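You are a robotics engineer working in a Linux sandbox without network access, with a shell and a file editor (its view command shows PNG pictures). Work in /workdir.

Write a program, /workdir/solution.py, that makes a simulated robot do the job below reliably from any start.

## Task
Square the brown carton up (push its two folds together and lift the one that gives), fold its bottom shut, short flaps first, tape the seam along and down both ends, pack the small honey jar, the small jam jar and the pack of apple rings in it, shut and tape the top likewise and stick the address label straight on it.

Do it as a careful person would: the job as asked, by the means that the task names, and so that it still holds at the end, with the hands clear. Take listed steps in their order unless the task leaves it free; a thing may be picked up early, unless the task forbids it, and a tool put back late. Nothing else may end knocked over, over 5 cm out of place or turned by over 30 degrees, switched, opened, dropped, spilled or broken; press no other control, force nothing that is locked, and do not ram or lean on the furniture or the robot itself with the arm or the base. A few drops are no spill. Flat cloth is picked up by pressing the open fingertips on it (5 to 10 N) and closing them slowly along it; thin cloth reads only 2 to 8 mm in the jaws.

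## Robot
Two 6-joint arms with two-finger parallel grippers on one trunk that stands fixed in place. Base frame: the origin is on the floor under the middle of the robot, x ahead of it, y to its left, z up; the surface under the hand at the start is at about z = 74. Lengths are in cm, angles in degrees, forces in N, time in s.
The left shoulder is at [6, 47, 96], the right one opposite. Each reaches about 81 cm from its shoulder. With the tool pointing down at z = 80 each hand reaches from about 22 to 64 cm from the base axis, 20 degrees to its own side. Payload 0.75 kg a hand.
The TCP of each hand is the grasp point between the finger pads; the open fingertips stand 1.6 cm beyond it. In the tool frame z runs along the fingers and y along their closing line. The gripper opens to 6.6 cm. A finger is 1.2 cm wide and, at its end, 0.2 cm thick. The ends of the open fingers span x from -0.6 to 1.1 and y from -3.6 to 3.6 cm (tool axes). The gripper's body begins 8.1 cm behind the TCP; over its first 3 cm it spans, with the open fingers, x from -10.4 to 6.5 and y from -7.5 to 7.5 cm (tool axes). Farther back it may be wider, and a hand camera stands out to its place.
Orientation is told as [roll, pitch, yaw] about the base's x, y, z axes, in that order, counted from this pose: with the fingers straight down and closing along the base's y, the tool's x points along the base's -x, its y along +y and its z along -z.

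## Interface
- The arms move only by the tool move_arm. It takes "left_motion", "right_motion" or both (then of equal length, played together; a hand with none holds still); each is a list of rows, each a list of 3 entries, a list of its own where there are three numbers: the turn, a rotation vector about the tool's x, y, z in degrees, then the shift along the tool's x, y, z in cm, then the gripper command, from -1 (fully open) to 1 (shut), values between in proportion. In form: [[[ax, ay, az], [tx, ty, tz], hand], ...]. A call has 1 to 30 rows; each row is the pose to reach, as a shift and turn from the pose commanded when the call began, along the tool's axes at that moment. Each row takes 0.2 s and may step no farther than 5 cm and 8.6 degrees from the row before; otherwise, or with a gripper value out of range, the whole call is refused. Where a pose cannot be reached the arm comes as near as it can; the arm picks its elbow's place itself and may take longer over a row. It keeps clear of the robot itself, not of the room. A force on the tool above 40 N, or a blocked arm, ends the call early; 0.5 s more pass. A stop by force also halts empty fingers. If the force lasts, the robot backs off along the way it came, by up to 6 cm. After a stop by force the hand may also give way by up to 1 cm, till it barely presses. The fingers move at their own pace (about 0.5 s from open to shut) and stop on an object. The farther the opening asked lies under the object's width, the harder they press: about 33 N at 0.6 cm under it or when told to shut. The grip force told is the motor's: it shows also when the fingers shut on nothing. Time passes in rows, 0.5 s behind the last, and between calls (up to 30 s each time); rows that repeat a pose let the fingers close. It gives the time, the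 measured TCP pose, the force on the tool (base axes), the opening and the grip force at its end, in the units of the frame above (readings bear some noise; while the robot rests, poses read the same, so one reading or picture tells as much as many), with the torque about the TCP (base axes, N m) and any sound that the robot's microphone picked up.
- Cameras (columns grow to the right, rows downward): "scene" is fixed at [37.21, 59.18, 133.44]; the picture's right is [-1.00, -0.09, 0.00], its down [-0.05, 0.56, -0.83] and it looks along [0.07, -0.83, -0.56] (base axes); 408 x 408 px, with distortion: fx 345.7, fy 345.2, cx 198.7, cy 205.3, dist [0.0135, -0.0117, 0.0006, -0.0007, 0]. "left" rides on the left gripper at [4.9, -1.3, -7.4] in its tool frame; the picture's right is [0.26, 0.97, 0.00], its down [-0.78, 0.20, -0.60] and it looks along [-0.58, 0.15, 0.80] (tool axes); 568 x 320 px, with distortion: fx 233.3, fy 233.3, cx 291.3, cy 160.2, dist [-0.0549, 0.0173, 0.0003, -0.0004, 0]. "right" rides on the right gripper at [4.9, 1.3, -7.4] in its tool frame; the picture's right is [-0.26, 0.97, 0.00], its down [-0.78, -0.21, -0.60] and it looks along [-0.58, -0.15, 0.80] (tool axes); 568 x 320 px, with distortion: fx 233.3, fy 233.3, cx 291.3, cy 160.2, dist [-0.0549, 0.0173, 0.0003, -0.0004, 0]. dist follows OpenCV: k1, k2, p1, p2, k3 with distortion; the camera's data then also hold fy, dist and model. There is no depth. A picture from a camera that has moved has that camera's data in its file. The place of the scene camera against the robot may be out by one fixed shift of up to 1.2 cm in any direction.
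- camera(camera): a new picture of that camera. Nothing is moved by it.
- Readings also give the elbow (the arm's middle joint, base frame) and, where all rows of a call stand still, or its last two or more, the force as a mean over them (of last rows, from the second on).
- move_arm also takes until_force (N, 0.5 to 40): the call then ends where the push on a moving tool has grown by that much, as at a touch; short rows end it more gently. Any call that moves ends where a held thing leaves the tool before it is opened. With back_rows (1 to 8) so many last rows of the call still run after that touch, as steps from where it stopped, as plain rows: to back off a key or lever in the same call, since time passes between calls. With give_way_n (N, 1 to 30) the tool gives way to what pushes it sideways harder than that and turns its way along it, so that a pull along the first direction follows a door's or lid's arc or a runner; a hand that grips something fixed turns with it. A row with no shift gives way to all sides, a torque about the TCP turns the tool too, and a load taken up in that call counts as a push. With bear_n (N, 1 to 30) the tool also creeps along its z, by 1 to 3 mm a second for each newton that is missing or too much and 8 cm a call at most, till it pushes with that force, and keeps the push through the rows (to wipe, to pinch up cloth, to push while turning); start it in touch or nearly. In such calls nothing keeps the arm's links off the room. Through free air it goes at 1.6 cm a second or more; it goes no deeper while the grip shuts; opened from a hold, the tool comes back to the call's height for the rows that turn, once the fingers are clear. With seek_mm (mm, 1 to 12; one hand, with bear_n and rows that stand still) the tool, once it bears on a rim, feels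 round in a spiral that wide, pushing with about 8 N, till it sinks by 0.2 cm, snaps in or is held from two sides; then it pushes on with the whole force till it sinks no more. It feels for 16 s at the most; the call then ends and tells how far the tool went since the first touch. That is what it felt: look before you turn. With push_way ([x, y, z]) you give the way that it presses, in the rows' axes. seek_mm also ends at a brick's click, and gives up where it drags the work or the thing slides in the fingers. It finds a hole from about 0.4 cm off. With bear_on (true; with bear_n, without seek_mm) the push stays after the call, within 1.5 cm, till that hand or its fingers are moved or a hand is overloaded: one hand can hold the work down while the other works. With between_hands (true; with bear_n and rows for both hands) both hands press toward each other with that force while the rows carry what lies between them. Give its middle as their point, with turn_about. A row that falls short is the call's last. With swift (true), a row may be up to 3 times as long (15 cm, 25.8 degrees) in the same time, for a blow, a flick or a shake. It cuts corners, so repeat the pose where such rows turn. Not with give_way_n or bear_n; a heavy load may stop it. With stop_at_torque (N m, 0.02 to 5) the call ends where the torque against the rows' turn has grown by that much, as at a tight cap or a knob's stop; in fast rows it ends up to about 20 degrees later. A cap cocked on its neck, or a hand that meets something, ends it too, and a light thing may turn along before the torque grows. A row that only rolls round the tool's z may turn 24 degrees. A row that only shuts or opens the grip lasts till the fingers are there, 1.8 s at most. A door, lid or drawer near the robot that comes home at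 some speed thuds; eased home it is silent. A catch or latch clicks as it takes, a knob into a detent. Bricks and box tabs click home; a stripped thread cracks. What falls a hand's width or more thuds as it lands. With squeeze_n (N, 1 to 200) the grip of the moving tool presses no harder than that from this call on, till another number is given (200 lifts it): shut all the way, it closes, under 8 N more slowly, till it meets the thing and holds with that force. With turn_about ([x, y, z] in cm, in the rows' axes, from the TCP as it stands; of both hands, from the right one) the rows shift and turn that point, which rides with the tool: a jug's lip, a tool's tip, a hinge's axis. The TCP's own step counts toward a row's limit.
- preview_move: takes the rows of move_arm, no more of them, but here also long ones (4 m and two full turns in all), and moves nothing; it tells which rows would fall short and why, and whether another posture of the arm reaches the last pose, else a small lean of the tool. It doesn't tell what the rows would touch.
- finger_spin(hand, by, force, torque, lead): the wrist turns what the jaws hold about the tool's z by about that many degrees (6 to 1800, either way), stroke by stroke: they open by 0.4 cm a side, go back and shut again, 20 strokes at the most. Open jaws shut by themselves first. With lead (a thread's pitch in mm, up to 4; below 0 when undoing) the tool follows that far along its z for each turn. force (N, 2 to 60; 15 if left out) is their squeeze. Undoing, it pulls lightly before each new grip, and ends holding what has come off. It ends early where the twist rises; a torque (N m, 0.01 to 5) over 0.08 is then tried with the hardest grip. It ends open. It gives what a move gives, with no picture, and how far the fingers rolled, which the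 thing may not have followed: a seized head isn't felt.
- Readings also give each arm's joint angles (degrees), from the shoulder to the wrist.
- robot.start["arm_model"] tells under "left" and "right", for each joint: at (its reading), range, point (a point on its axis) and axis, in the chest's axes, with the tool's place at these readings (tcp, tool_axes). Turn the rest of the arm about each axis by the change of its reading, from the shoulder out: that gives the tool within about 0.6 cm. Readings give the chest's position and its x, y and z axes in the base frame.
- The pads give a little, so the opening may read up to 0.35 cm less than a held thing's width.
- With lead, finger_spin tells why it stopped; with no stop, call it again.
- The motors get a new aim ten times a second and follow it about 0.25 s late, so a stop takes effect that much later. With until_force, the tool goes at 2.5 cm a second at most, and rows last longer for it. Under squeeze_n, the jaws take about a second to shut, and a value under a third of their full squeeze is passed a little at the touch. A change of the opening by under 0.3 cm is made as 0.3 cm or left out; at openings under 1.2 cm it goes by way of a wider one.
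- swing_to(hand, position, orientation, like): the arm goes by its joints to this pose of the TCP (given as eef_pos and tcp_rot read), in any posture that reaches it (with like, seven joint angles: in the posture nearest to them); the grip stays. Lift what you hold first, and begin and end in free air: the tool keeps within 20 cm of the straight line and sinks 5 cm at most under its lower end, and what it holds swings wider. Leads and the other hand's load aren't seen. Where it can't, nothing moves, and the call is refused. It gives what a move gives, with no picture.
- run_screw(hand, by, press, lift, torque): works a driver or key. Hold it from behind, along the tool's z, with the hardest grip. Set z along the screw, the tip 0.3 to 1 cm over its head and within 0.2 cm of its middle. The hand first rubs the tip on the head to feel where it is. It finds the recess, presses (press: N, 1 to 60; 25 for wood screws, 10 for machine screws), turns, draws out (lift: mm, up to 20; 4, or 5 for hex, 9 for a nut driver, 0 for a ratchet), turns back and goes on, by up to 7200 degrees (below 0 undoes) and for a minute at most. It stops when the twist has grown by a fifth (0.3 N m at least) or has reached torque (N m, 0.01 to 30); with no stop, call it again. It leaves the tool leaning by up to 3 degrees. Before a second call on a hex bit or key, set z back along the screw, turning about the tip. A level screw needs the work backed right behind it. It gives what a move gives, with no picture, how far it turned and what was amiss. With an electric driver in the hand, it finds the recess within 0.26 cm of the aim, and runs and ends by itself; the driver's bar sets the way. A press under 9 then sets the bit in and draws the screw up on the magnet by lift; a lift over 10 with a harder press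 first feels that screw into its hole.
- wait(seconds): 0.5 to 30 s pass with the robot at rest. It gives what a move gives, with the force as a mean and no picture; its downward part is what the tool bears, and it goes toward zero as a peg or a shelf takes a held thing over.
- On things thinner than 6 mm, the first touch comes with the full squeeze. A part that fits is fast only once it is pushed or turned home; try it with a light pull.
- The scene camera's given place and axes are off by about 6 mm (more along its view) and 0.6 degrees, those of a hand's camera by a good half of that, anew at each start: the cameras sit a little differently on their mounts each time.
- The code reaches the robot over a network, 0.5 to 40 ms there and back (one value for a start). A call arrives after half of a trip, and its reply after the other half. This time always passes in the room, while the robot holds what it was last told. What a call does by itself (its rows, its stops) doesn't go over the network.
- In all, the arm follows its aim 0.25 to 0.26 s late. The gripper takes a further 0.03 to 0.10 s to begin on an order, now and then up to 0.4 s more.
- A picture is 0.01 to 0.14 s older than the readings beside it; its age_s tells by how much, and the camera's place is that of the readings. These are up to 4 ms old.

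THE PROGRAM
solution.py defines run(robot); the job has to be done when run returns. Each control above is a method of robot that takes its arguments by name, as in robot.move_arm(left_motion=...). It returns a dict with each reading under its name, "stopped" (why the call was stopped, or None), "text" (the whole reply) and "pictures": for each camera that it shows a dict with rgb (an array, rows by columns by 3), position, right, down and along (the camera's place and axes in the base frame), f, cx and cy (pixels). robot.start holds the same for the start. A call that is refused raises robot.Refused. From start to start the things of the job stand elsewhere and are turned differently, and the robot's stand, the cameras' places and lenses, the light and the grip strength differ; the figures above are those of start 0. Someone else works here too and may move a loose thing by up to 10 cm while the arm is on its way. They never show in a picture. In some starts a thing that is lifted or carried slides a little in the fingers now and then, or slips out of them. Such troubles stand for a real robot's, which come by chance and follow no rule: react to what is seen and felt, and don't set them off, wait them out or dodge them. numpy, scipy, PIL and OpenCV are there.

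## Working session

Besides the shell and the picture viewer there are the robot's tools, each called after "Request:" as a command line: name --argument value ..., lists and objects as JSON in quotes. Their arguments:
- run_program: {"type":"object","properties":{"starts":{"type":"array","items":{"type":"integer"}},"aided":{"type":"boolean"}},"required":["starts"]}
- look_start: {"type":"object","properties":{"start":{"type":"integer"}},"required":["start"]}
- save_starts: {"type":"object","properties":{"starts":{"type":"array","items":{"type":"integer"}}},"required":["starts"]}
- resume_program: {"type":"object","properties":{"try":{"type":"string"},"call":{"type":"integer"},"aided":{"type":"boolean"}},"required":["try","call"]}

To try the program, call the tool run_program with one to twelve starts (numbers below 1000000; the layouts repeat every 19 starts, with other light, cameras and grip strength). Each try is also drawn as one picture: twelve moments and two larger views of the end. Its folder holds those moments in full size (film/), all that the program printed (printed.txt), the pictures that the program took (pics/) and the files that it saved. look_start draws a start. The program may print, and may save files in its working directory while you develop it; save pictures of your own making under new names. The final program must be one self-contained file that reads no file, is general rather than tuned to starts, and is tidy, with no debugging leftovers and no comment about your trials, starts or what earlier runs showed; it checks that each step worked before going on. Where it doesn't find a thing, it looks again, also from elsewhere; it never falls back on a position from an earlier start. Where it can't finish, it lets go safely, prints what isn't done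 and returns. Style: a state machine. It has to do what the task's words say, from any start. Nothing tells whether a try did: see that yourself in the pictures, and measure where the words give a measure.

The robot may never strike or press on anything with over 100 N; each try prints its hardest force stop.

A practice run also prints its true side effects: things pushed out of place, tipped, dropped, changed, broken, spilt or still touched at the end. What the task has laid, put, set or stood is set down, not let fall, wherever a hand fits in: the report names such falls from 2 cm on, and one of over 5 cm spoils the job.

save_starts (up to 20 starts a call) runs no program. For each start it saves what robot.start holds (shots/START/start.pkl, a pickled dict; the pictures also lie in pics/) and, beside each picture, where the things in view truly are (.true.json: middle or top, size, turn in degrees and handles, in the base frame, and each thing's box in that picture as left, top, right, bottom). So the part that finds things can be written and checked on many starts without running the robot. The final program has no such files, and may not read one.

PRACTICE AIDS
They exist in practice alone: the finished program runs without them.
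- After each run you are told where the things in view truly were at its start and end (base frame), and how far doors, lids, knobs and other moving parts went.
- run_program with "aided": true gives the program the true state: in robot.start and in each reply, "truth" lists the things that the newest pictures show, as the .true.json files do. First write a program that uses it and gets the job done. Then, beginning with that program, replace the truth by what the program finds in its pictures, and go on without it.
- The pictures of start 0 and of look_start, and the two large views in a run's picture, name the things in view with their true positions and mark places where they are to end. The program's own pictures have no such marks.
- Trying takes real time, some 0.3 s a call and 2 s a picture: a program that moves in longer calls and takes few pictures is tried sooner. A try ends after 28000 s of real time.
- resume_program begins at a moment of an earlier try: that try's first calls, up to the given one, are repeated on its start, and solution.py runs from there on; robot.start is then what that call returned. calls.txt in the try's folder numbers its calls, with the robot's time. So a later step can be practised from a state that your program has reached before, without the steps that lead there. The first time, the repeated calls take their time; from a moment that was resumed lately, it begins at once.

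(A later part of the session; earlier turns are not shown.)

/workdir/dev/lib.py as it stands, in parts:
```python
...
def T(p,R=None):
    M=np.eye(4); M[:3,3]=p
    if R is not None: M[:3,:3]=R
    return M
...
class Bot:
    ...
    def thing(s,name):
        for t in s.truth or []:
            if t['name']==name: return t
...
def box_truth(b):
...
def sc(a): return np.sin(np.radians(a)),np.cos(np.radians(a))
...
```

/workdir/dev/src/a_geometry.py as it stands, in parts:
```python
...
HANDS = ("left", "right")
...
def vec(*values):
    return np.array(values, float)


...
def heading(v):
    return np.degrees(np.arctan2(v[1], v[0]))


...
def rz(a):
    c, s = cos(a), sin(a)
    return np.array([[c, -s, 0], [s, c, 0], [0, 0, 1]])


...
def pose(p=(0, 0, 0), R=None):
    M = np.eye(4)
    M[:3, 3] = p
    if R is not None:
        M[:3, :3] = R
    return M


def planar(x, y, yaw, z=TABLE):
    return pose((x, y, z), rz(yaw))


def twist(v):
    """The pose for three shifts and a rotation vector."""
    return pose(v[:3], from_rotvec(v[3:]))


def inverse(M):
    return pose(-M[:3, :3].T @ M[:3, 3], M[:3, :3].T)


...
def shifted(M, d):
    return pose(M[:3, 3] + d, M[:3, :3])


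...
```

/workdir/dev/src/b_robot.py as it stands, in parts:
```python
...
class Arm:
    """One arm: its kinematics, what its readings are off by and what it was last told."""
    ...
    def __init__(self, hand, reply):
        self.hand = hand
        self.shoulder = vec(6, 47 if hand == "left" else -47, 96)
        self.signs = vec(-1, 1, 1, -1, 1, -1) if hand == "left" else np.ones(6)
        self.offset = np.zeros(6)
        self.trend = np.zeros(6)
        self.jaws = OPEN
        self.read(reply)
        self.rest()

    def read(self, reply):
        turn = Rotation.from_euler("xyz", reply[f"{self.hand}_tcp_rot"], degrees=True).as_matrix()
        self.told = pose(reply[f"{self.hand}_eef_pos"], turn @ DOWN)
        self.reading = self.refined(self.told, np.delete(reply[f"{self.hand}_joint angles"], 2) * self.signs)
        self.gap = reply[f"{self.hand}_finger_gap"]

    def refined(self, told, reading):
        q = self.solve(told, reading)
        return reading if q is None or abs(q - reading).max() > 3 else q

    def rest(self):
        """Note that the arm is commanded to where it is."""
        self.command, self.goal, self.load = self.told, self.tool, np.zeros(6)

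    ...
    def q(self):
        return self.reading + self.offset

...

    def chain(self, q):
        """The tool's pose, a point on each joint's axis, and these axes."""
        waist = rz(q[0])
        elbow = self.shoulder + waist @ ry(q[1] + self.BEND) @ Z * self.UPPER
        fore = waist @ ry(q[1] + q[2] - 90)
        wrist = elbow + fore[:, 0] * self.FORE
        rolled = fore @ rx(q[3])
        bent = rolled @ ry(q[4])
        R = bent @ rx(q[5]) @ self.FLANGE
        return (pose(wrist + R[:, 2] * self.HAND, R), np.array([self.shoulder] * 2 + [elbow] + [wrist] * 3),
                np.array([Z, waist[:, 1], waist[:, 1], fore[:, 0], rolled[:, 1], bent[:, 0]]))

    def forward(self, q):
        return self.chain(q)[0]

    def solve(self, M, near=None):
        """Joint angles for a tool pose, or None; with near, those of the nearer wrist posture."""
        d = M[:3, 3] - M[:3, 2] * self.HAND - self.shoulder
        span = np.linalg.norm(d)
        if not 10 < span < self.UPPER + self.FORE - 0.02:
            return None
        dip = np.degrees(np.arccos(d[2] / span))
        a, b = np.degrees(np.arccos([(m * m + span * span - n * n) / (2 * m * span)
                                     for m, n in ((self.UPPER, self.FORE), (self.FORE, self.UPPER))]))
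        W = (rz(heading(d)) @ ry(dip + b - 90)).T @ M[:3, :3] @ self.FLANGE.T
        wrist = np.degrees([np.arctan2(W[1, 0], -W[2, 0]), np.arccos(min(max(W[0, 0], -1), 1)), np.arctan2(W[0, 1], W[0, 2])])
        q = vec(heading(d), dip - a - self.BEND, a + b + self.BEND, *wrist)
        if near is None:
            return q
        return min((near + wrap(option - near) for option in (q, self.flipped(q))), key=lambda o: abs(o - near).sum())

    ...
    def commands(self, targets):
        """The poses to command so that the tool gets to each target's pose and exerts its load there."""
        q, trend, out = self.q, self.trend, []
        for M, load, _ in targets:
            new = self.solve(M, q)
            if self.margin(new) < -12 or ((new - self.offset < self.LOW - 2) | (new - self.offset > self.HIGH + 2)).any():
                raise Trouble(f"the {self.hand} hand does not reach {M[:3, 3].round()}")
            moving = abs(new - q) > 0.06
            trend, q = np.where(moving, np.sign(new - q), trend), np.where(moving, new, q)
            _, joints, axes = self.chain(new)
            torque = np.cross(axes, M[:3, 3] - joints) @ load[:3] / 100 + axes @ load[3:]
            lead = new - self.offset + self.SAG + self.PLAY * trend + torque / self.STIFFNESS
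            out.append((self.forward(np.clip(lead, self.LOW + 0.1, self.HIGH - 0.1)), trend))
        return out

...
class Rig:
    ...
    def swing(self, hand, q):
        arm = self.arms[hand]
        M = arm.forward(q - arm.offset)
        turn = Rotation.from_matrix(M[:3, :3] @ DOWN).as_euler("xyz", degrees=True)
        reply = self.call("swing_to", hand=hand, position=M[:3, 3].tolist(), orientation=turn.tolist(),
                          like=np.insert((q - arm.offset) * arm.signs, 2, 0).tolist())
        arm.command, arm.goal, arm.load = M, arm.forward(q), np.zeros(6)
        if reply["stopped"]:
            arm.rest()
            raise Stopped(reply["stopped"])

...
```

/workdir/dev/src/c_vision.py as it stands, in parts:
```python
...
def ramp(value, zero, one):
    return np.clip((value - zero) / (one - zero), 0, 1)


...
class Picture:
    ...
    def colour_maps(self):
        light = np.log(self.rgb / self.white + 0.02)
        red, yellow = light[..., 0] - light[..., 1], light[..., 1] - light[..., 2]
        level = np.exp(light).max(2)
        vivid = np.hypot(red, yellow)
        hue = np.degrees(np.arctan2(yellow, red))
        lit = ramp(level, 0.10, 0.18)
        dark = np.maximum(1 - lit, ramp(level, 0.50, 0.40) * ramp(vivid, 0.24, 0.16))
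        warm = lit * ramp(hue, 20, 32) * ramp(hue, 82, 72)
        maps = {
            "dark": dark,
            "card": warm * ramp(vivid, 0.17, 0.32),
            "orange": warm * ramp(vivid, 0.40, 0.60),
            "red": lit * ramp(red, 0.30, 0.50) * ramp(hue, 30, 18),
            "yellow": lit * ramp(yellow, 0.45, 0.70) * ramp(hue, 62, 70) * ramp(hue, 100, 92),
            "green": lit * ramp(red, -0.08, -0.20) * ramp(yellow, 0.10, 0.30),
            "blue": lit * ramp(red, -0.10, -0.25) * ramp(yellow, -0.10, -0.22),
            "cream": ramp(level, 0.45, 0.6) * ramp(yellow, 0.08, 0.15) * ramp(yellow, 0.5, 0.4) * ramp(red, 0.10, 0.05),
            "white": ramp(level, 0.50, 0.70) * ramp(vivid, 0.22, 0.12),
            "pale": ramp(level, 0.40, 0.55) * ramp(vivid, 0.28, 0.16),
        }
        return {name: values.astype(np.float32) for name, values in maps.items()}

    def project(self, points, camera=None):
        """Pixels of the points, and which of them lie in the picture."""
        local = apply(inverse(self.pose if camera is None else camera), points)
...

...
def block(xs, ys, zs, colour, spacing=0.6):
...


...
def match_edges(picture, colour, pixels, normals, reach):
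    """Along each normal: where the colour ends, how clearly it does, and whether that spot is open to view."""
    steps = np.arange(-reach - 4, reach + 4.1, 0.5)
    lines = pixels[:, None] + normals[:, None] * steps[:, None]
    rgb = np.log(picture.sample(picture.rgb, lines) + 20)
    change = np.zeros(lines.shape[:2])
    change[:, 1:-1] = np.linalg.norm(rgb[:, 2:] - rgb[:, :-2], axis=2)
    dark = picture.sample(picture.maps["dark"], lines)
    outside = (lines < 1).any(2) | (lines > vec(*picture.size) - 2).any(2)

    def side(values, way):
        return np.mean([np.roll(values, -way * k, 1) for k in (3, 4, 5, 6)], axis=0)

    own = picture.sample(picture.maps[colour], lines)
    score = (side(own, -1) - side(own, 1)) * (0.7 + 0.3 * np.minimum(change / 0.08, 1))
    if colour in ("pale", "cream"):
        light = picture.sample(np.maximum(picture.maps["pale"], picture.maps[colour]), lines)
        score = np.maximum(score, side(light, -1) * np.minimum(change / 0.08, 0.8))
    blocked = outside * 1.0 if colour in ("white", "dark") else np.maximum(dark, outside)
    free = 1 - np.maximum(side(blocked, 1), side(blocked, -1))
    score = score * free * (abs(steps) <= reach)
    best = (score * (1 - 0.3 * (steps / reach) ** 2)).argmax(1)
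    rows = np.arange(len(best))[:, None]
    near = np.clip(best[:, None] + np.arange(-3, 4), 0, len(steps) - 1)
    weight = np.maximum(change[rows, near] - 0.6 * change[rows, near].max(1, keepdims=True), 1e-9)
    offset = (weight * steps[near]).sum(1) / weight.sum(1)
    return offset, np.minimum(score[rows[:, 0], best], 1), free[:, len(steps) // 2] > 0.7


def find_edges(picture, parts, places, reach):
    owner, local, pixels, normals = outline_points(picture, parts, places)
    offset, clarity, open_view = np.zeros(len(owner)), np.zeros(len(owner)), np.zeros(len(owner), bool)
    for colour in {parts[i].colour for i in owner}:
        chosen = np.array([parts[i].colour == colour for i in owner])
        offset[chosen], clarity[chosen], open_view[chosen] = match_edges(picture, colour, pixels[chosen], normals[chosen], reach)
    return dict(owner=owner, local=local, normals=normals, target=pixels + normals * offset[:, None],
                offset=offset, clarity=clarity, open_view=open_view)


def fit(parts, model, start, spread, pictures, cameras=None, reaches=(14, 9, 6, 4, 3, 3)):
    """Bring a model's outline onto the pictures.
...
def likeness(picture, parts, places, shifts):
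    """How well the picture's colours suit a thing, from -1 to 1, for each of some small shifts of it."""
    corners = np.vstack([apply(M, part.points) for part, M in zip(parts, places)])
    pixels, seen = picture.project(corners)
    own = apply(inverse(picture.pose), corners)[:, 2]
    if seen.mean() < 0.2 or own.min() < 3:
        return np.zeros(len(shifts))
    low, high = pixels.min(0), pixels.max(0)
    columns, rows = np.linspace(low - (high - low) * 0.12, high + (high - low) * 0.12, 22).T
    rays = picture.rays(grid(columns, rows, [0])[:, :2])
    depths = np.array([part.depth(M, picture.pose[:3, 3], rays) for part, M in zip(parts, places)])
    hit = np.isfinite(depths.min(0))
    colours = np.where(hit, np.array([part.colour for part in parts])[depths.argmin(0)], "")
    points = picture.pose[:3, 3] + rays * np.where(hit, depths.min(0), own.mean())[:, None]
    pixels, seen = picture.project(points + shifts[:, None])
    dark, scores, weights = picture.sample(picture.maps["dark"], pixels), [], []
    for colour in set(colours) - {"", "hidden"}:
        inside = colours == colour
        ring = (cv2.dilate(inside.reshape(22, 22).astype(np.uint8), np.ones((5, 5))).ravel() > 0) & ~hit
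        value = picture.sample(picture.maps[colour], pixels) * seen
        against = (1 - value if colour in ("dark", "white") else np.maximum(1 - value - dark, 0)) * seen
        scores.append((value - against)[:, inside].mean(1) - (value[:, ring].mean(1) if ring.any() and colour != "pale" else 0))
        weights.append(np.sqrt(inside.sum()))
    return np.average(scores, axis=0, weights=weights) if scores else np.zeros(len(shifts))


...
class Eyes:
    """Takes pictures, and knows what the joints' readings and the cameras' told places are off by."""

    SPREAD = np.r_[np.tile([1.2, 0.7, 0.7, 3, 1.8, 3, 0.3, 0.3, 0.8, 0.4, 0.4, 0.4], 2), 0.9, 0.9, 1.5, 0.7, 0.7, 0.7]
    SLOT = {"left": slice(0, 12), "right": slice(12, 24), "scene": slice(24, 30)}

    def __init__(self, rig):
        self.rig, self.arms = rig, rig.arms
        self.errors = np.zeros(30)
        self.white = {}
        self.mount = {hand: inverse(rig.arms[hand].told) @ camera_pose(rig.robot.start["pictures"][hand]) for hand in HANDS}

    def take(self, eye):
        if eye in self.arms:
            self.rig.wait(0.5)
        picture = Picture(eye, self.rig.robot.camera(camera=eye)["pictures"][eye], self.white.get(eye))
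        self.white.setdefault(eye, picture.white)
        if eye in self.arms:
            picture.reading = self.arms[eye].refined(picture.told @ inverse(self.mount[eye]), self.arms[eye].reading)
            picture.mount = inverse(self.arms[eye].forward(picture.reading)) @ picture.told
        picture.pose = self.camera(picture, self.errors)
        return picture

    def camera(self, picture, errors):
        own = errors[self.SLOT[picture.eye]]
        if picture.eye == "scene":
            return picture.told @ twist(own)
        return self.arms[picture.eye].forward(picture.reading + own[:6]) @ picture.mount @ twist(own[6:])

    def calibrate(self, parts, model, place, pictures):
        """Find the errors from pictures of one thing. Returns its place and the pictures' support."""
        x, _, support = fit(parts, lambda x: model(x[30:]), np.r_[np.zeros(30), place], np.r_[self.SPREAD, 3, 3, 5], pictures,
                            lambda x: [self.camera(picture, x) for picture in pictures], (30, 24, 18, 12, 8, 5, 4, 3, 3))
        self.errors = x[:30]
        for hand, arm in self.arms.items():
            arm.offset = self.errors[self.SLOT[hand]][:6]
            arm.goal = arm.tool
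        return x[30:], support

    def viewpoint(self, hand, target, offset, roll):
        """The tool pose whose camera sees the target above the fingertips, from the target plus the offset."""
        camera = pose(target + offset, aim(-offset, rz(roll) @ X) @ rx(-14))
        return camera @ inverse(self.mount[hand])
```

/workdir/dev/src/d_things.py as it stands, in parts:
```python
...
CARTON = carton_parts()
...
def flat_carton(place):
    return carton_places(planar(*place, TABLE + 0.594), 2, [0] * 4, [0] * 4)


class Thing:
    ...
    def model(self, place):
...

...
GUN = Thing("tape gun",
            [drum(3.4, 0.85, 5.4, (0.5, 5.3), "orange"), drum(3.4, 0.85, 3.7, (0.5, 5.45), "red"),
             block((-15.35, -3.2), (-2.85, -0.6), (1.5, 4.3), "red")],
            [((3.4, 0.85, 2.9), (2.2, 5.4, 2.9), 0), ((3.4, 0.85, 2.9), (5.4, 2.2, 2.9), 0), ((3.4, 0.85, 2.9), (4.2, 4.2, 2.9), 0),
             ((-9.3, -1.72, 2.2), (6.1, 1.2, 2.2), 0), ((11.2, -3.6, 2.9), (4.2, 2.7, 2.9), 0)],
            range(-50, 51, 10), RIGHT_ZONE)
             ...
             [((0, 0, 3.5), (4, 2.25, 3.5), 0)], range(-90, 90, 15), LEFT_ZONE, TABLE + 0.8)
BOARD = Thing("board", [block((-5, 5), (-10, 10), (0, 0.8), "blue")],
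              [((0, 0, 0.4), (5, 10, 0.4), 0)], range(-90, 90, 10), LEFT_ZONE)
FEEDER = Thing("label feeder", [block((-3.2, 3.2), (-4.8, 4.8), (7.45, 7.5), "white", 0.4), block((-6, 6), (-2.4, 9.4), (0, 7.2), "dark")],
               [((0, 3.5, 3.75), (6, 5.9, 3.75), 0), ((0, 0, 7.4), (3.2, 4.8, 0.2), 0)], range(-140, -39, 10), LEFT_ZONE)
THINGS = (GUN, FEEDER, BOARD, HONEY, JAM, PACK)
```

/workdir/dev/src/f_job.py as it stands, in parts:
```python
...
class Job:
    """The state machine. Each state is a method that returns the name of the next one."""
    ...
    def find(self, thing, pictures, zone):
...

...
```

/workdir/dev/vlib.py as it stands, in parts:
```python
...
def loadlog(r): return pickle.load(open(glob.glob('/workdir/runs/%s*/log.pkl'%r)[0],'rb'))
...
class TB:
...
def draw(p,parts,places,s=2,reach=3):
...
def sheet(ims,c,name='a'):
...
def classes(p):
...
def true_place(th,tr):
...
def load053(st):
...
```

Request:
run_program --starts '[0,2]' --aided true

```text
start 0: the program ran to its end; ended at 122 s after 96 calls; force stops 0; side effects: none; picture: runs/054_start0/film.png
truly, at the start (base frame, cm): brown carton middle [49.7, -12.4, 74.2], turned -120.0 degrees; small honey jar middle [46.4, 12.6, 78.2], turned -84.0 degrees; brown carton inside top [46.1, -10.3, 81.3], turned -120.0 degrees; small jam jar middle [39.1, 11.8, 78.2], turned -84.0 degrees; pack of apple rings middle [31.8, 11.1, 78.3], turned -84.0 degrees; address label middle [58.0, 11.1, 81.5], turned -87.0 degrees; brown carton back bottom flap middle [35.5, -20.3, 75.1], turned to 0.0 degrees (shut 90.0, open 0.0); brown carton front bottom flap middle [42.5, -8.2, 74.2], turned to 0.0 degrees (shut 90.0, open 0.0); brown carton back wall middle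 [42.8, -24.5, 75.1], turned to 178.0 degrees (shut 90.0, open 0.0); brown carton left bottom flap middle [44.3, -5.8, 74.8], turned to 0.0 degrees (shut 90.0, open 0.0); farm goods board middle [39.1, 11.8, 74.4], turned -84.0 degrees; brown carton left wall middle [51.2, -9.8, 74.8], turned to 2.0 degrees (shut 90.0, open 0.0); brown carton back top flap middle [50.0, -28.7, 75.1], turned to 0.0 degrees (shut 90.0, open 0.0); brown carton front top flap middle [57.0, -16.6, 74.2], turned to 0.0 degrees (shut 90.0, open 0.0); brown carton left top flap middle [58.2, -13.8, 74.8], turned to 0.0 degrees (shut 90.0, open 0.0)
truly, at the end (base frame, cm): brown carton middle [49.7, -12.4, 74.2], turned -120.0 degrees; small honey jar middle [46.4, 12.6, 78.2], turned -84.0 degrees; brown carton inside top [46.1, -10.3, 81.3], turned -120.0 degrees; small jam jar middle [39.1, 11.8, 78.2], turned -84.0 degrees; pack of apple rings middle [31.8, 11.1, 78.3], turned -84.0 degrees; address label middle [58.0, 11.1, 81.5], turned -87.0 degrees; red tape gun middle [43.8, -48.0, 76.9], turned 5.0 degrees; brown carton right top flap middle [48.2, -31.1, 74.4], turned to -0.0 degrees (shut 90.0, open 0.0); brown carton right wall middle [41.2, -27.1, 74.4], turned to 2.0 degrees (shut 90.0, open 0.0); brown carton back top flap middle [50.0, -28.7, 75.1], turned to 0.0 degrees (shut 90.0, open 0.0); brown carton back wall middle [42.8, -24.5, 75.1], turned to 178.0 degrees (shut 90.0, open 0.0); brown carton back bottom flap middle [35.5, -20.3, 75.1], turned to 0.0 degrees (shut 90.0, open 0.0); brown carton front top flap middle [57.0, -16.6, 74.2], turned to 0.0 degrees (shut 90.0, open 0.0); brown carton left top flap middle [58.2, -13.8, 74.8], turned to 0.0 degrees (shut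 90.0, open 0.0); brown carton left wall middle [51.2, -9.8, 74.8], turned to 2.0 degrees (shut 90.0, open 0.0); brown carton front bottom flap middle [42.5, -8.2, 74.2], turned to 0.0 degrees (shut 90.0, open 0.0)
truly, parts that move: brown carton back bottom flap turns from 90 (shut) to 0 (open) degrees: 0 at the start, 0 to 0 on the way, 0 at the end; brown carton front bottom flap turns from 90 (shut) to 0 (open) degrees: 0 at the start, 0 to 0 on the way, 0 at the end; brown carton back wall turns from 90 (shut) to 0 (open) degrees: 178 at the start, 178 to 178 on the way, 178 at the end; brown carton left bottom flap turns from 90 (shut) to 0 (open) degrees: 0 at the start, 0 to 0 on the way, 0 at the end; brown carton left wall turns from 90 (shut) to 0 (open) degrees: 2 at the start, 2 to 2 on the way, 2 at the end; brown carton back top flap turns from 90 (shut) to 0 (open) degrees: 0 at the start, 0 to 0 on the way, 0 at the end; brown carton front top flap turns from 90 (shut) to 0 (open) degrees: 0 at the start, 0 to 0 on the way, 0 at the end; brown carton left top flap turns from 90 (shut) to 0 (open) degrees: 0 at the start, 0 to 0 on the way, 0 at the end
96 survey>done t122 flat[1.  1.2 1.3] tape[2.  1.2 1.1] label[0.3 1.4 1.1] board[ 26.9  -1.8 -76. ] pack[ 0.2  0.8 -0.1] honey[0.3 1.1 0. ] jam[0.3 1.  0. ]

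start 2: the program ran to its end; ended at 114 s after 94 calls; force stops 0; side effects: none; picture: runs/054_start2/film.png
truly, at the start (base frame, cm): small honey jar middle [46.8, 2.5, 78.2], turned -99.0 degrees; brown carton inside top [46.1, -19.0, 81.3], turned -117.0 degrees; small jam jar middle [39.6, 3.7, 78.2], turned -99.0 degrees; pack of apple rings middle [32.3, 4.8, 78.3], turned -99.0 degrees; address label middle [56.6, -0.7, 81.5], turned -88.0 degrees; brown carton back bottom flap middle [35.9, -29.5, 75.1], turned to 0.0 degrees (shut 90.0, open 0.0); brown carton right bottom flap middle [34.9, -32.4, 74.4], turned to -0.0 degrees (shut 90.0, open 0.0); brown carton back wall middle [43.4, -33.4, 75.1], turned to 178.0 degrees (shut 90.0, open 0.0); brown carton front bottom flap middle [42.4, -17.1, 74.2], turned to 0.0 degrees (shut 90.0, open 0.0); farm goods board middle [39.6, 3.7, 74.4], turned -99.0 degrees; brown carton left bottom flap middle [44.1, -14.6, 74.8], turned to 0.0 degrees (shut 90.0, open 0.0); brown carton right wall middle [42.0, -36.1, 74.4], turned to 2.0 degrees (shut 90.0, open 0.0); brown carton left wall middle [51.2, -18.3, 74.8], turned to 2.0 degrees (shut 90.0, open 0.0); brown carton back top flap middle [50.8, -37.2, 75.1], turned to 0.0 degrees (shut 90.0, open 0.0); brown carton right top flap middle [49.1, -39.7, 74.4], turned to -0.0 degrees (shut 90.0, open 0.0); brown carton front top flap middle [57.2, -24.8, 74.2], turned to 0.0 degrees (shut 90.0, open 0.0)
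truly, at the end (base frame, cm): brown carton middle [49.8, -20.9, 74.2], turned -117.0 degrees; small honey jar middle [46.8, 2.5, 78.2], turned -99.0 degrees; brown carton inside top [46.1, -19.0, 81.3], turned -117.0 degrees; small jam jar middle [39.6, 3.7, 78.2], turned -99.0 degrees; pack of apple rings middle [32.3, 4.8, 78.3], turned -99.0 degrees; address label middle [56.6, -0.7, 81.5], turned -88.0 degrees; farm goods board middle [39.6, 3.7, 74.4], turned -99.0 degrees; label feeder middle [60.1, -0.6, 77.7], turned -88.0 degrees; brown carton left bottom flap middle [44.1, -14.6, 74.8], turned to 0.0 degrees (shut 90.0, open 0.0); brown carton front bottom flap middle [42.4, -17.1, 74.2], turned to 0.0 degrees (shut 90.0, open 0.0); brown carton back top flap middle [50.8, -37.2, 75.1], turned to 0.0 degrees (shut 90.0, open 0.0)
truly, parts that move: brown carton back bottom flap turns from 90 (shut) to 0 (open) degrees: 0 at the start, 0 to 0 on the way, 0 at the end; brown carton right bottom flap turns from 90 (shut) to 0 (open) degrees: -0 at the start, -0 to -0 on the way, -0 at the end; brown carton back wall turns from 90 (shut) to 0 (open) degrees: 178 at the start, 178 to 178 on the way, 178 at the end; brown carton front bottom flap turns from 90 (shut) to 0 (open) degrees: 0 at the start, 0 to 0 on the way, 0 at the end; brown carton left bottom flap turns from 90 (shut) to 0 (open) degrees: 0 at the start, 0 to 0 on the way, 0 at the end; brown carton right wall turns from 90 (shut) to 0 (open) degrees: 2 at the start, 2 to 2 on the way, 2 at the end; brown carton left wall turns from 90 (shut) to 0 (open) degrees: 2 at the start, 2 to 2 on the way, 2 at the end; brown carton back top flap turns from 90 (shut) to 0 (open) degrees: 0 at the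 start, 0 to 0 on the way, 0 at the end
94 survey>done t114 flat[0.3 0.6 0.9] tape[0.9 0.4 1.5] label[-0.1  0.4  1.4] board[26.4 -5.7  9. ] pack[ 34.2  -9.5 -16. ] honey[0.1 0.2 0. ] jam[-0.1  0.2  0. ]
```

```bash
cd /workdir/dev; cat >> vlib.py <<'E'
def snaps(run,state): return [pickle.load(open(f,'rb')) for f in sorted(glob.glob('/workdir/runs/%s*/snap_*_%s.pkl'%(run,state)))]
class Log:
    """Log('054_start0'): job as at the given snapshot, and the logged pictures through its eyes"""
    Refused=KeyError
    def __init__(s,run,state='*',k=-1):
        s.log=loadlog(run+'/' if False else run) if '/' in run else pickle.load(open('/workdir/runs/%s/log.pkl'%run,'rb'))
        f=sorted(glob.glob('/workdir/runs/%s/snap_*_%s.pkl'%(run,state)))[k]; s.snap=snap=pickle.load(open(f,'rb')); s.start=snap['start']
        s.job=job=Job(s); vars(job).update(snap['job']); vars(job.eyes).update(snap['eyes']); job.rig.wait=lambda t:None
        for h,a in job.arms.items(): vars(a).update(snap['arms'][h])
        s.tr=snap['seen']
    def camera(s,camera): return s.e['reply']
    def pic(s,e):
        if not isinstance(e,dict): e=[x for x in s.log if x['n']==e][0]
        s.e=e
        for a in s.job.arms.values(): a.read(e['last'])
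        p=s.job.eyes.take(e['cam']); p.n=e['n']; p.truth=e['reply'].get('truth'); p.who=e['who']; return p
    def pics(s,state=None,a=0,b=99999): return [s.pic(e) for e in s.log if e['kind']=='pic' and (state is None or e['state']==state) and a<=e['n']<=b]
E
cat > /tmp/t11.py <<'E'
exec(open('/workdir/dev/vlib.py').read())
ims=[]
for st in(0,2):
    G=Log('054_start%d'%st); P=G.pics(); B,th=L.box_truth(TB(G.tr)); true=vec(B[0,3],B[1,3],heading(B[:3,0])); E=G.job.eyes
    print(st,E.errors.round(1)); P0=P[1:18]
    for name,sp in(('wide',np.r_[Eyes.SPREAD*4,3,3,5]),('truth',np.r_[Eyes.SPREAD*4,.01,.01,.01])):
        x,sd,sup=fit(CARTON,lambda x:flat_carton(x[30:]),np.r_[E.errors,true],sp,P0,lambda x:[E.camera(p,x) for p in P0],(20,12,8,5,4,3,3))
        off=np.concatenate([(lambda e:e['offset'][e['clarity']>.5])(find_edges(p,CARTON,flat_carton(x[30:]),5)) for p in P0])
        print(name,'%.3f'%abs(off).mean(),x[30:]-true,sd[30:],x[:30].round(1))
    P=G.pics()
    for p in P[-4:-1]: ims+=[p.rgb[...,::-1].astype('uint8'),classes(p)]
sheet([cv2.resize(i,None,fx=.7,fy=.7) for i in ims],4)
E
python3 /tmp/t11.py
```

```text
0 [ 1.1  0.4 -0.3  1.4  1.9 -1.8  0.   0.3  0.8 -0.2  0.3  0.2  1.   0.8 -1.   1.2 -3.6 -3.3  0.1  0.  -0.3 -0.3  0.1 -0.1 -0.3  0.7 -2.1 -0.4 -0.5 -0. ]
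wide 0.545 [1.12 1.4  1.43] [0.15 0.16 0.28] [ 1.2  0.6 -0.4  1.4  2.  -1.9  0.   0.3  0.6 -0.2  0.3  0.2  1.1  0.8 -1.2  1.2 -3.6 -3.2  0.3 -0.1 -0.3 -0.5 -0.1 -0.2 -0.4  0.6 -2.7 -0.4 -0.5 -0.2]
truth 0.755 [0. 0. 0.] [0.01 0.01 0.01] [-0.  -0.1 -0.   1.3  1.6 -1.6 -0.   0.1  1.6 -0.1  0.4  0.2  0.7  1.6 -0.2  1.3 -3.6 -2.4  0.   0.7 -1.4  0.   0.5  0.3 -1.  -0.  -1.6 -0.4  0.6  0.6]
2 [ 1.1 -0.2  0.3 -1.9  0.8 -0.7 -0.2  0.1 -0.5  0.   0.1  0.1  1.1  0.1  0.1 -1.7 -1.5  1.2  0.1 -0.2  0.1 -0.3  0.2  0.1  0.8  0.2 -0.5 -0.9  0.3 -0.3]
wide 0.504 [0.22 0.68 0.87] [0.13 0.2  0.3 ] [ 1.1 -0.3  0.5 -1.9  0.9 -0.7 -0.2  0.1 -0.5  0.   0.2  0.2  1.3  0.   0.1 -1.7 -1.6  1.3  0.1 -0.3  0.1 -0.4  0.2  0.2  2.2 -0.5 -0.2 -1.2 -0.3  0.3]
truth 0.538 [0. 0. 0.] [0.01 0.01 0.01] [ 0.7 -0.2  0.2 -1.8  0.7 -0.3 -0.4  0.  -0.1  0.2  0.4  0.4  0.8  0.5  0.2 -1.7 -1.6  1.8  0.2 -0.1 -0.3 -0.4  0.3  0.2  1.   0.  -0.8 -1.2  0.3  0.9]
```

View /workdir/view/a.png

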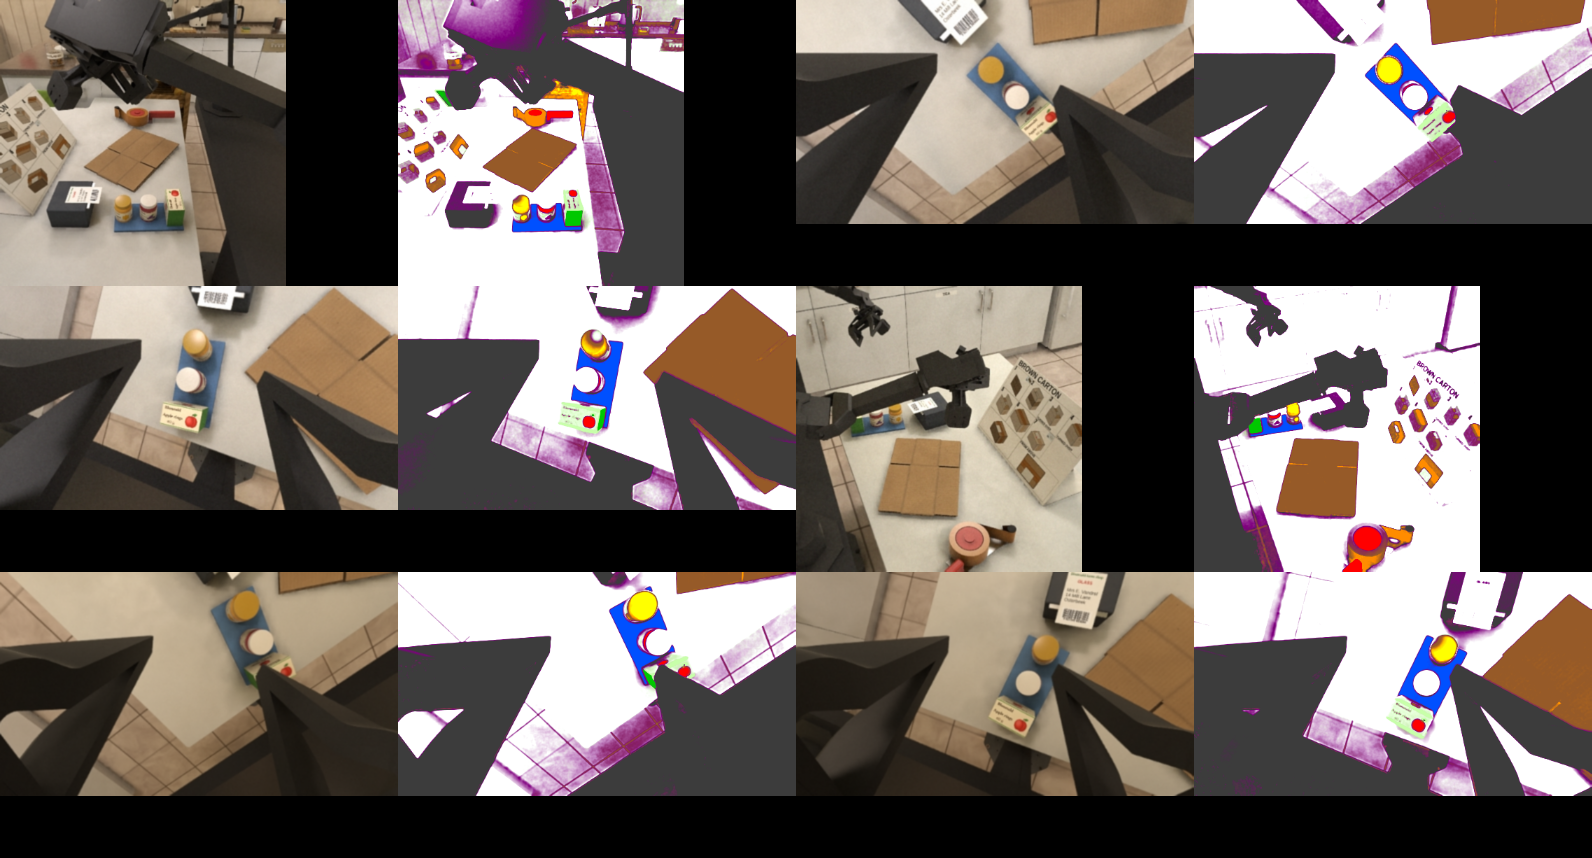

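```bash
cd /workdir/dev; cat > /tmp/t12.py <<'E'
exec(open('/workdir/dev/vlib.py').read())
def data():
    for st in(0,2):
        G=Log('054_start%d'%st); P=G.pics(); B,th=L.box_truth(TB(G.tr)); yield st,G.job.eyes,P[1:18],vec(B[0,3],B[1,3],heading(B[:3,0]))
    for st in(18,5,13):
        R,P,tr,y,true=load053(st); yield st,R.eyes,P,true
for st,E,P,true in data():
    def cams(x):
        out=[]
        for p in P:
            if p.eye=='scene': out.append(E.camera(p,x)); continue
            k=33+9*(p.eye=='right'); a=E.arms[p.eye]; a.UPPER,a.FORE,a.HAND=vec(Arm.UPPER,Arm.FORE,Arm.HAND)+x[k+6:k+9]
            c=E.camera(p,x); del a.UPPER,a.FORE,a.HAND
            out.append(pose(a.shoulder)@twist(x[k:k+6])@pose(-a.shoulder)@c)
        return out
    t=1e-4; no=[t]*3
    for name,sp in(('free',[3,3,5]+no*6),('truth',no*7),('base xy',no+([2,2,t]+no*2)*2),('base xyz',no+([2,2,2]+no*2)*2),('tilt',no+(no+[2,2,t]+no)*2),('links',no+(no+no+[1,1,t])*2),('xyz+tilt',no+([2,2,2,2,2,t]+no)*2)):
        x,sd,sup=fit(CARTON,lambda x:flat_carton(x[30:33]),np.r_[E.errors,true,np.zeros(18)],np.r_[Eyes.SPREAD*3,sp],P,cams,(20,12,8,5,4,3,3))
        off=np.concatenate([(lambda e:e['offset'][e['clarity']>.5])(find_edges(p,CARTON,flat_carton(x[30:33]),5)) for p in P if p.eye!='scene'])
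        ex=x[33:][np.array(sp[3:])>.01]
        print(st,name,'%.3f'%abs(off).mean(),ex.round(1),'q123',x[[0,1,2,12,13,14]].round(1),'al',x[[8,20]].round(1))
E
python3 /tmp/t12.py
```

```text
0 free 0.568 [] q123 [ 1.2  0.6 -0.4  1.1  0.8 -1.2] al [ 0.6 -0.3]
0 truth 0.793 [] q123 [-0.  -0.1 -0.   0.7  1.6 -0.2] al [ 1.5 -1.4]
0 base xy 0.564 [ 0.7 -0.2 -1.7 -0.6] q123 [-0.4  0.6 -0.4  0.   0.8 -1.2] al [ 0.7 -0.3]
0 base xyz 0.556 [ 0.6 -0.2 -0.4 -1.7 -0.6  0. ] q123 [-0.4  0.2 -0.3  0.1  0.8 -1.2] al [ 0.8 -0.3]
0 tilt 0.781 [-0.1  0.3 -0.5  0.7] q123 [ 0.1  0.1 -0.3  0.7  0.1  0.2] al [ 1.4 -1.3]
0 links 0.580 [ 0.2  0.2 -1.1 -0.8] q123 [-0.1  0.4 -0.4  0.7  1.8 -1.5] al [ 1.  -1.9]
0 xyz+tilt 0.549 [ 0.4 -0.3 -0.3 -0.2  0.1 -1.7 -0.6 -0.  -0.  -0.2] q123 [-0.1  0.4 -0.4  0.   0.9 -1.2] al [ 0.7 -0.3]
2 free 0.534 [] q123 [ 1.1 -0.3  0.5  1.3  0.   0.1] al [-0.5  0.1]
2 truth 0.571 [] q123 [ 0.7 -0.2  0.2  0.8  0.5  0.2] al [-0.1 -0.3]
2 base xy 0.525 [ 1.2  0.3 -0.4 -0.4] q123 [-0.1 -0.3  0.4  0.9  0.   0.1] al [-0.3  0.1]
2 base xyz 0.522 [ 1.2  0.3 -0.3 -0.4 -0.4  0.1] q123 [-0.1 -0.5  0.5  0.9  0.1  0.1] al [-0.4  0.2]
2 tilt 0.533 [-0.7  0.6 -0.6 -0. ] q123 [ 0.9  0.3 -0.   1.  -0.1  0.4] al [-0.3 -0.1]
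2 links 0.536 [ 0.1  0.2 -0.5 -0.2] q123 [ 0.8 -0.3  0.3  0.7  0.2  0.1] al [-0.2 -0.3]
2 xyz+tilt 0.494 [ 0.5  0.1 -0.2 -0.6  0.3 -0.5 -0.2 -0.1 -0.6 -0.5] q123 [ 0.6  0.2  0.1  0.9 -0.1  0.2] al [-0.4  0.3]
18 free 0.557 [] q123 [-1.4  0.  -0.1  0.4  0.2 -0.2] al [0.6 0.3]
18 truth 0.573 [] q123 [-1.3  0.  -0.2  0.3  0.2 -0.4] al [0.7 0.5]
18 base xy 0.561 [ 0.6  0.3  0.3 -0. ] q123 [-1.8  0.  -0.1  0.6  0.2 -0.2] al [0.7 0.3]
18 base xyz 0.560 [ 0.6  0.3 -0.   0.3  0.  -0.1] q123 [-1.8  0.  -0.1  0.5  0.1 -0.2] al [0.7 0.3]
18 tilt 0.561 [-0.5  0.5  0.3  0. ] q123 [-1.1  0.5 -0.4  0.2  0.5 -0.5] al [0.5 0.4]
18 links 0.557 [-0.   0.1  0.1  0.1] q123 [-1.3 -0.  -0.1  0.3  0.1 -0.2] al [0.7 0.5]
18 xyz+tilt 0.554 [-0.2 -0.1  0.1 -0.5  0.7  0.2  0.1 -0.1  0.2  0. ] q123 [-0.9  0.4 -0.4  0.3  0.2 -0.2] al [0.5 0.3]
5 free 0.511 [] q123 [ 0.8  0.1 -0.  -0.9  0.   0.1] al [-0.8  0.3]
5 truth 0.648 [] q123 [ 1.3  0.   0.1 -0.7 -0.1 -0.5] al [-0.8  0.8]
5 base xy 0.507 [ 0.2  0.3  0.9 -0.1] q123 [ 1.1  0.1 -0.1 -0.2  0.1  0.1] al [-0.7  0.2]
5 base xyz 0.508 [ 0.2  0.3 -0.2  0.9 -0.1  0. ] q123 [ 1.1 -0.1  0.  -0.2  0.1  0.1] al [-0.7  0.2]
5 tilt 0.620 [-0.5 -0.2  0.8 -0.5] q123 [ 1.4  0.8 -0.1 -1.   1.4 -0.9] al [-0.9  0.5]
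5 links 0.521 [-0.1 -0.   0.5  0.4] q123 [ 1.4  0.1 -0.1 -0.6 -0.4  0.2] al [-0.8  1. ]
5 xyz+tilt 0.507 [ 0.2  0.2 -0.3 -0.5 -0.5  0.7  0.1 -0.1  0.6 -0.1] q123 [ 1.1  0.7 -0.1 -0.8  0.5 -0.1] al [-0.9  0.1]
13 free 0.504 [] q123 [-0.8  0.4 -0.   0.6  0.5 -0.5] al [-1.5 -0. ]
13 truth 0.560 [] q123 [-0.4  0.5 -0.3  0.3  0.2 -0.7] al [-1.3  0.4]
13 base xy 0.500 [-0.1 -0.4  0.6  0.1] q123 [-0.2  0.4 -0.   0.7  0.6 -0.5] al [-1.5 -0. ]
13 base xyz 0.495 [-0.1 -0.4  0.   0.7  0.1 -0.1] q123 [-0.2  0.4 -0.   0.7  0.4 -0.4] al [-1.5 -0.1]
13 tilt 0.549 [-0.  -0.4 -0.  -0.4] q123 [-0.5  0.8 -0.4  0.4  0.7 -0.8] al [-1.3  0.3]
13 links 0.504 [0.2 0.1 0.4 0.3] q123 [-0.4  0.4 -0.   0.3  0.3 -0.4] al [-1.3  0.4]
13 xyz+tilt 0.495 [ 0.  -0.3  0.   0.1 -0.1  0.8 -0.1 -0.1 -0.2 -0.2] q123 [-0.3  0.3  0.   1.   0.2 -0.3] al [-1.5 -0. ]
```

```bash
cd /workdir/dev
python3 - <<'E'
p='/workdir/dev/src/b_robot.py'; s=open(p).read()
s=s.replace('''        self.shoulder = vec(6, 47 if hand == "left" else -47, 96)
''','''        self.shoulder = vec(6, 47 if hand == "left" else -47, 96)
        self.base = pose(self.shoulder)
''')
s=s.replace('''        q = self.solve(told, reading)
''','''        q = self.solve(self.base @ shifted(told, -self.shoulder), reading)
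''')
s=s.replace('''    def rest(self):''','''    def as_told(self, reading):
        """The tool pose that the robot itself reckons from these joint readings."""
        return self.chain(reading, pose(self.shoulder))[0]

    def rest(self):''')
s=s.replace('''    def chain(self, q):
        """The tool's pose, a point on each joint's axis, and these axes."""
        waist = rz(q[0])
        elbow = self.shoulder + waist''','''    def chain(self, q, base=None):
        """The tool's pose, a point on each joint's axis, and these axes."""
        base = self.base if base is None else base
        waist = base[:3, :3] @ rz(q[0])
        elbow = base[:3, 3] + waist''')
s=s.replace('np.array([self.shoulder] * 2 + [elbow] + [wrist] * 3)','np.array([base[:3, 3]] * 2 + [elbow] + [wrist] * 3)').replace('np.array([Z, waist[:, 1]','np.array([waist[:, 2], waist[:, 1]')
s=s.replace('''        d = M[:3, 3] - M[:3, 2] * self.HAND - self.shoulder
''','''        M = inverse(self.base) @ M
        d = M[:3, 3] - M[:3, 2] * self.HAND
''')
s=s.replace('out.append((self.forward(np.clip(lead','out.append((self.as_told(np.clip(lead').replace('M = arm.forward(q - arm.offset)','M = arm.as_told(q - arm.offset)')
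open(p,'w').write(s)
p='/workdir/dev/src/c_vision.py'; s=open(p).read()
a=s.index('    SPREAD = np.r_'); b=s.index('    def __init__(self, rig)')
s=s[:a]+'''    JOINTS, BASE, MOUNT = (0.8, 0.7, 0.7, 3, 1.8, 3), (0.8, 0.8, 0.3, 0.4, 0.4, 0.01), (0.3, 0.3, 0.8, 0.4, 0.4, 0.4)
    SPREAD = vec(JOINTS, BASE, MOUNT, JOINTS, BASE, MOUNT, (1.2, 1.2, 1.8, 0.9, 0.9, 0.9))

'''+s[b:]
s=s.replace('self.errors = np.zeros(30)','self.errors = np.zeros(self.SPREAD.shape)').replace('inverse(self.arms[eye].forward(picture.reading))','inverse(self.arms[eye].as_told(picture.reading))')
a=s.index('    def camera(self, picture, errors)'); b=s.index('    def viewpoint')
s=s[:a]+'''    def camera(self, picture, errors):
        if picture.eye == "scene":
            return picture.told @ twist(errors[6])
        arm = self.arms[picture.eye]
        joints, base, mount = errors[3 * HANDS.index(picture.eye):][:3]
        return arm.chain(picture.reading + joints, pose(arm.shoulder) @ twist(base))[0] @ picture.mount @ twist(mount)

    def calibrate(self, parts, model, place, pictures):
        """Find the errors from pictures of one thing. Returns its place and the pictures' support."""
        x, _, support = fit(parts, lambda x: model(x[:3]), np.r_[place, 0 * self.SPREAD.ravel()], np.r_[3, 3, 5, self.SPREAD.ravel()],
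                            pictures, lambda x: [self.camera(picture, x[3:].reshape(-1, 6)) for picture in pictures],
                            (30, 24, 18, 12, 8, 5, 4, 3, 3))
        self.errors = x[3:].reshape(-1, 6)
        for i, arm in enumerate(self.arms.values()):
            arm.offset, arm.base = self.errors[3 * i], pose(arm.shoulder) @ twist(self.errors[3 * i + 1])
            arm.goal = arm.tool
        return x[:3], support

'''+s[b:]
s=s.replace('scores.append((value - against)[:, inside]','scores.append((value - 0.3 * against)[:, inside]')
s=s.replace('''            "card": warm''','''            "slate": ramp(level, 0.68, 0.55) * np.maximum(dark, ramp(yellow, 0.08, 0.0) * ramp(vivid, 0.4, 0.3)),
            "card": warm''')
s=s.replace('''        against = (1 - value if colour in ("dark", "white") else np.maximum(1 - value - dark, 0)) * seen''','''        against = (1 - value if colour in ("slate", "white") else np.maximum(1 - value - dark, 0)) * seen''')
s=s.replace('''if colour in ("white", "dark") else np.maximum(dark, outside)''','''if colour in ("white", "slate") else np.maximum(dark, outside)''')
open(p,'w').write(s)
p='/workdir/dev/src/d_things.py'; s=open(p).read()
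s=s.replace('(0, 7.2), "dark")','(0, 7.2), "slate")').replace('[block((-5, 5), (-10, 10), (0, 0.8), "blue")]','[block((-5, 5), (-10, 10), (0, 0.8), "blue"), block((-2.5, 2.5), (-9.6, 9.6), (0.8, 7.6), "hidden")]')
open(p,'w').write(s)
p='/workdir/dev/vlib.py'; s=open(p).read()
s=s.replace("""        s.tr=snap['seen']""","""        s.tr=snap['seen']
        if job.eyes.errors.ndim==1:
            job.eyes.errors=np.zeros((7,6)); P=s.pics(); job.flat,_=job.eyes.calibrate(CARTON,flat_carton,job.flat,P[1:18])""")
open(p,'w').write(s)
E
cat > /tmp/t13.py <<'E'
exec(open('/workdir/dev/vlib.py').read())
ims=[]
for st in(0,2):
    G=Log('054_start%d'%st); P=G.pics(); B,th=L.box_truth(TB(G.tr)); T=planar(*G.job.flat)@inverse(planar(B[0,3],B[1,3],heading(B[:3,0])))
    print(G.job.eyes.errors.round(1).ravel())
    for th in THINGS:
        t0=time.time(); Q=P[18:22] if th is GUN else P[22:]; x,q=G.job.find(th,Q,th.zone); t=true_place(th,G.tr)
        M=T@planar(*t); print(th.name,x-(M[0,3],M[1,3],heading(M[:3,0]),t[3]),'q %.0f t %.1f'%(q,time.time()-t0))
    x,_=G.job.find(FEEDER,P[22:],FEEDER.zone); sc=[p.project(vec(*x[:2],79))[0] for p in P]
    best=sorted([i for i,p in enumerate(P) if p.eye!='scene' and 50<sc[i][0]<520 and 40<sc[i][1]<200],key=lambda i:-find_edges(P[i],FEEDER.parts,FEEDER.model(x),3)['open_view'].sum())[:4]
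    for i in best: ims.append(cv2.getRectSubPix(draw(P[i],FEEDER.parts,FEEDER.model(x),3),(400,400),tuple(map(float,sc[i]*3))))
sheet(ims,4)
E
python3 /tmp/t13.py
```

```text
[ 0.3  0.2 -0.3  1.4  1.9 -2.   0.5 -0.  -0.1  0.1  0.1  0.   0.1  0.3  0.8 -0.2  0.2  0.1  0.6  0.4 -0.9  1.2 -3.6 -3.2 -0.6 -0.3 -0.1 -0.2  0.1  0.   0.2 -0.  -0.3
 -0.3  0.1 -0.1 -0.4  0.5 -1.7 -0.3 -0.2  0.2]
tape gun [ 0.4  -0.06 -0.16  0.15] q 326 t 1.6
label feeder [ 0.1  -0.04 -0.08 -0.08] q 67 t 2.2
board [ 0.11  0.01 -0.17 -0.29] q 140 t 3.2
honey jar [ 0.05 -0.04 83.05 -0.02] q 27 t 0.2
jam jar [ 0.06 -0.   83.43 -0.14] q 137 t 0.3
pack of apple rings [ -0.17  -0.09 179.45  -0.45] q 176 t 2.1
[ 0.4 -0.1  0.2 -1.8  0.8 -0.7  0.5  0.3  0.  -0.2  0.2  0.  -0.2  0.1 -0.3  0.1  0.1  0.1  0.7 -0.   0.1 -1.7 -1.5  1.4 -0.6  0.  -0.  -0.4 -0.2  0.   0.2 -0.2  0.3
 -0.2  0.2  0.1  0.5  0.3 -0.8 -1.   0.4  0.4]
tape gun [ 0.16 -0.09  0.59  0.1 ] q 259 t 1.4
label feeder [ 0.15 -0.21  0.84  0.2 ] q 72 t 1.9
board [  0.28  -0.14 179.83  -0.  ] q 112 t 2.8
honey jar [ 0.33 -0.21 99.04 -0.09] q 48 t 0.2
jam jar [-4.33 16.51 98.69 -0.01] q 18 t 0.3
pack of apple rings [  0.08  -0.09 180.37   0.07] q 81 t 2.3
```

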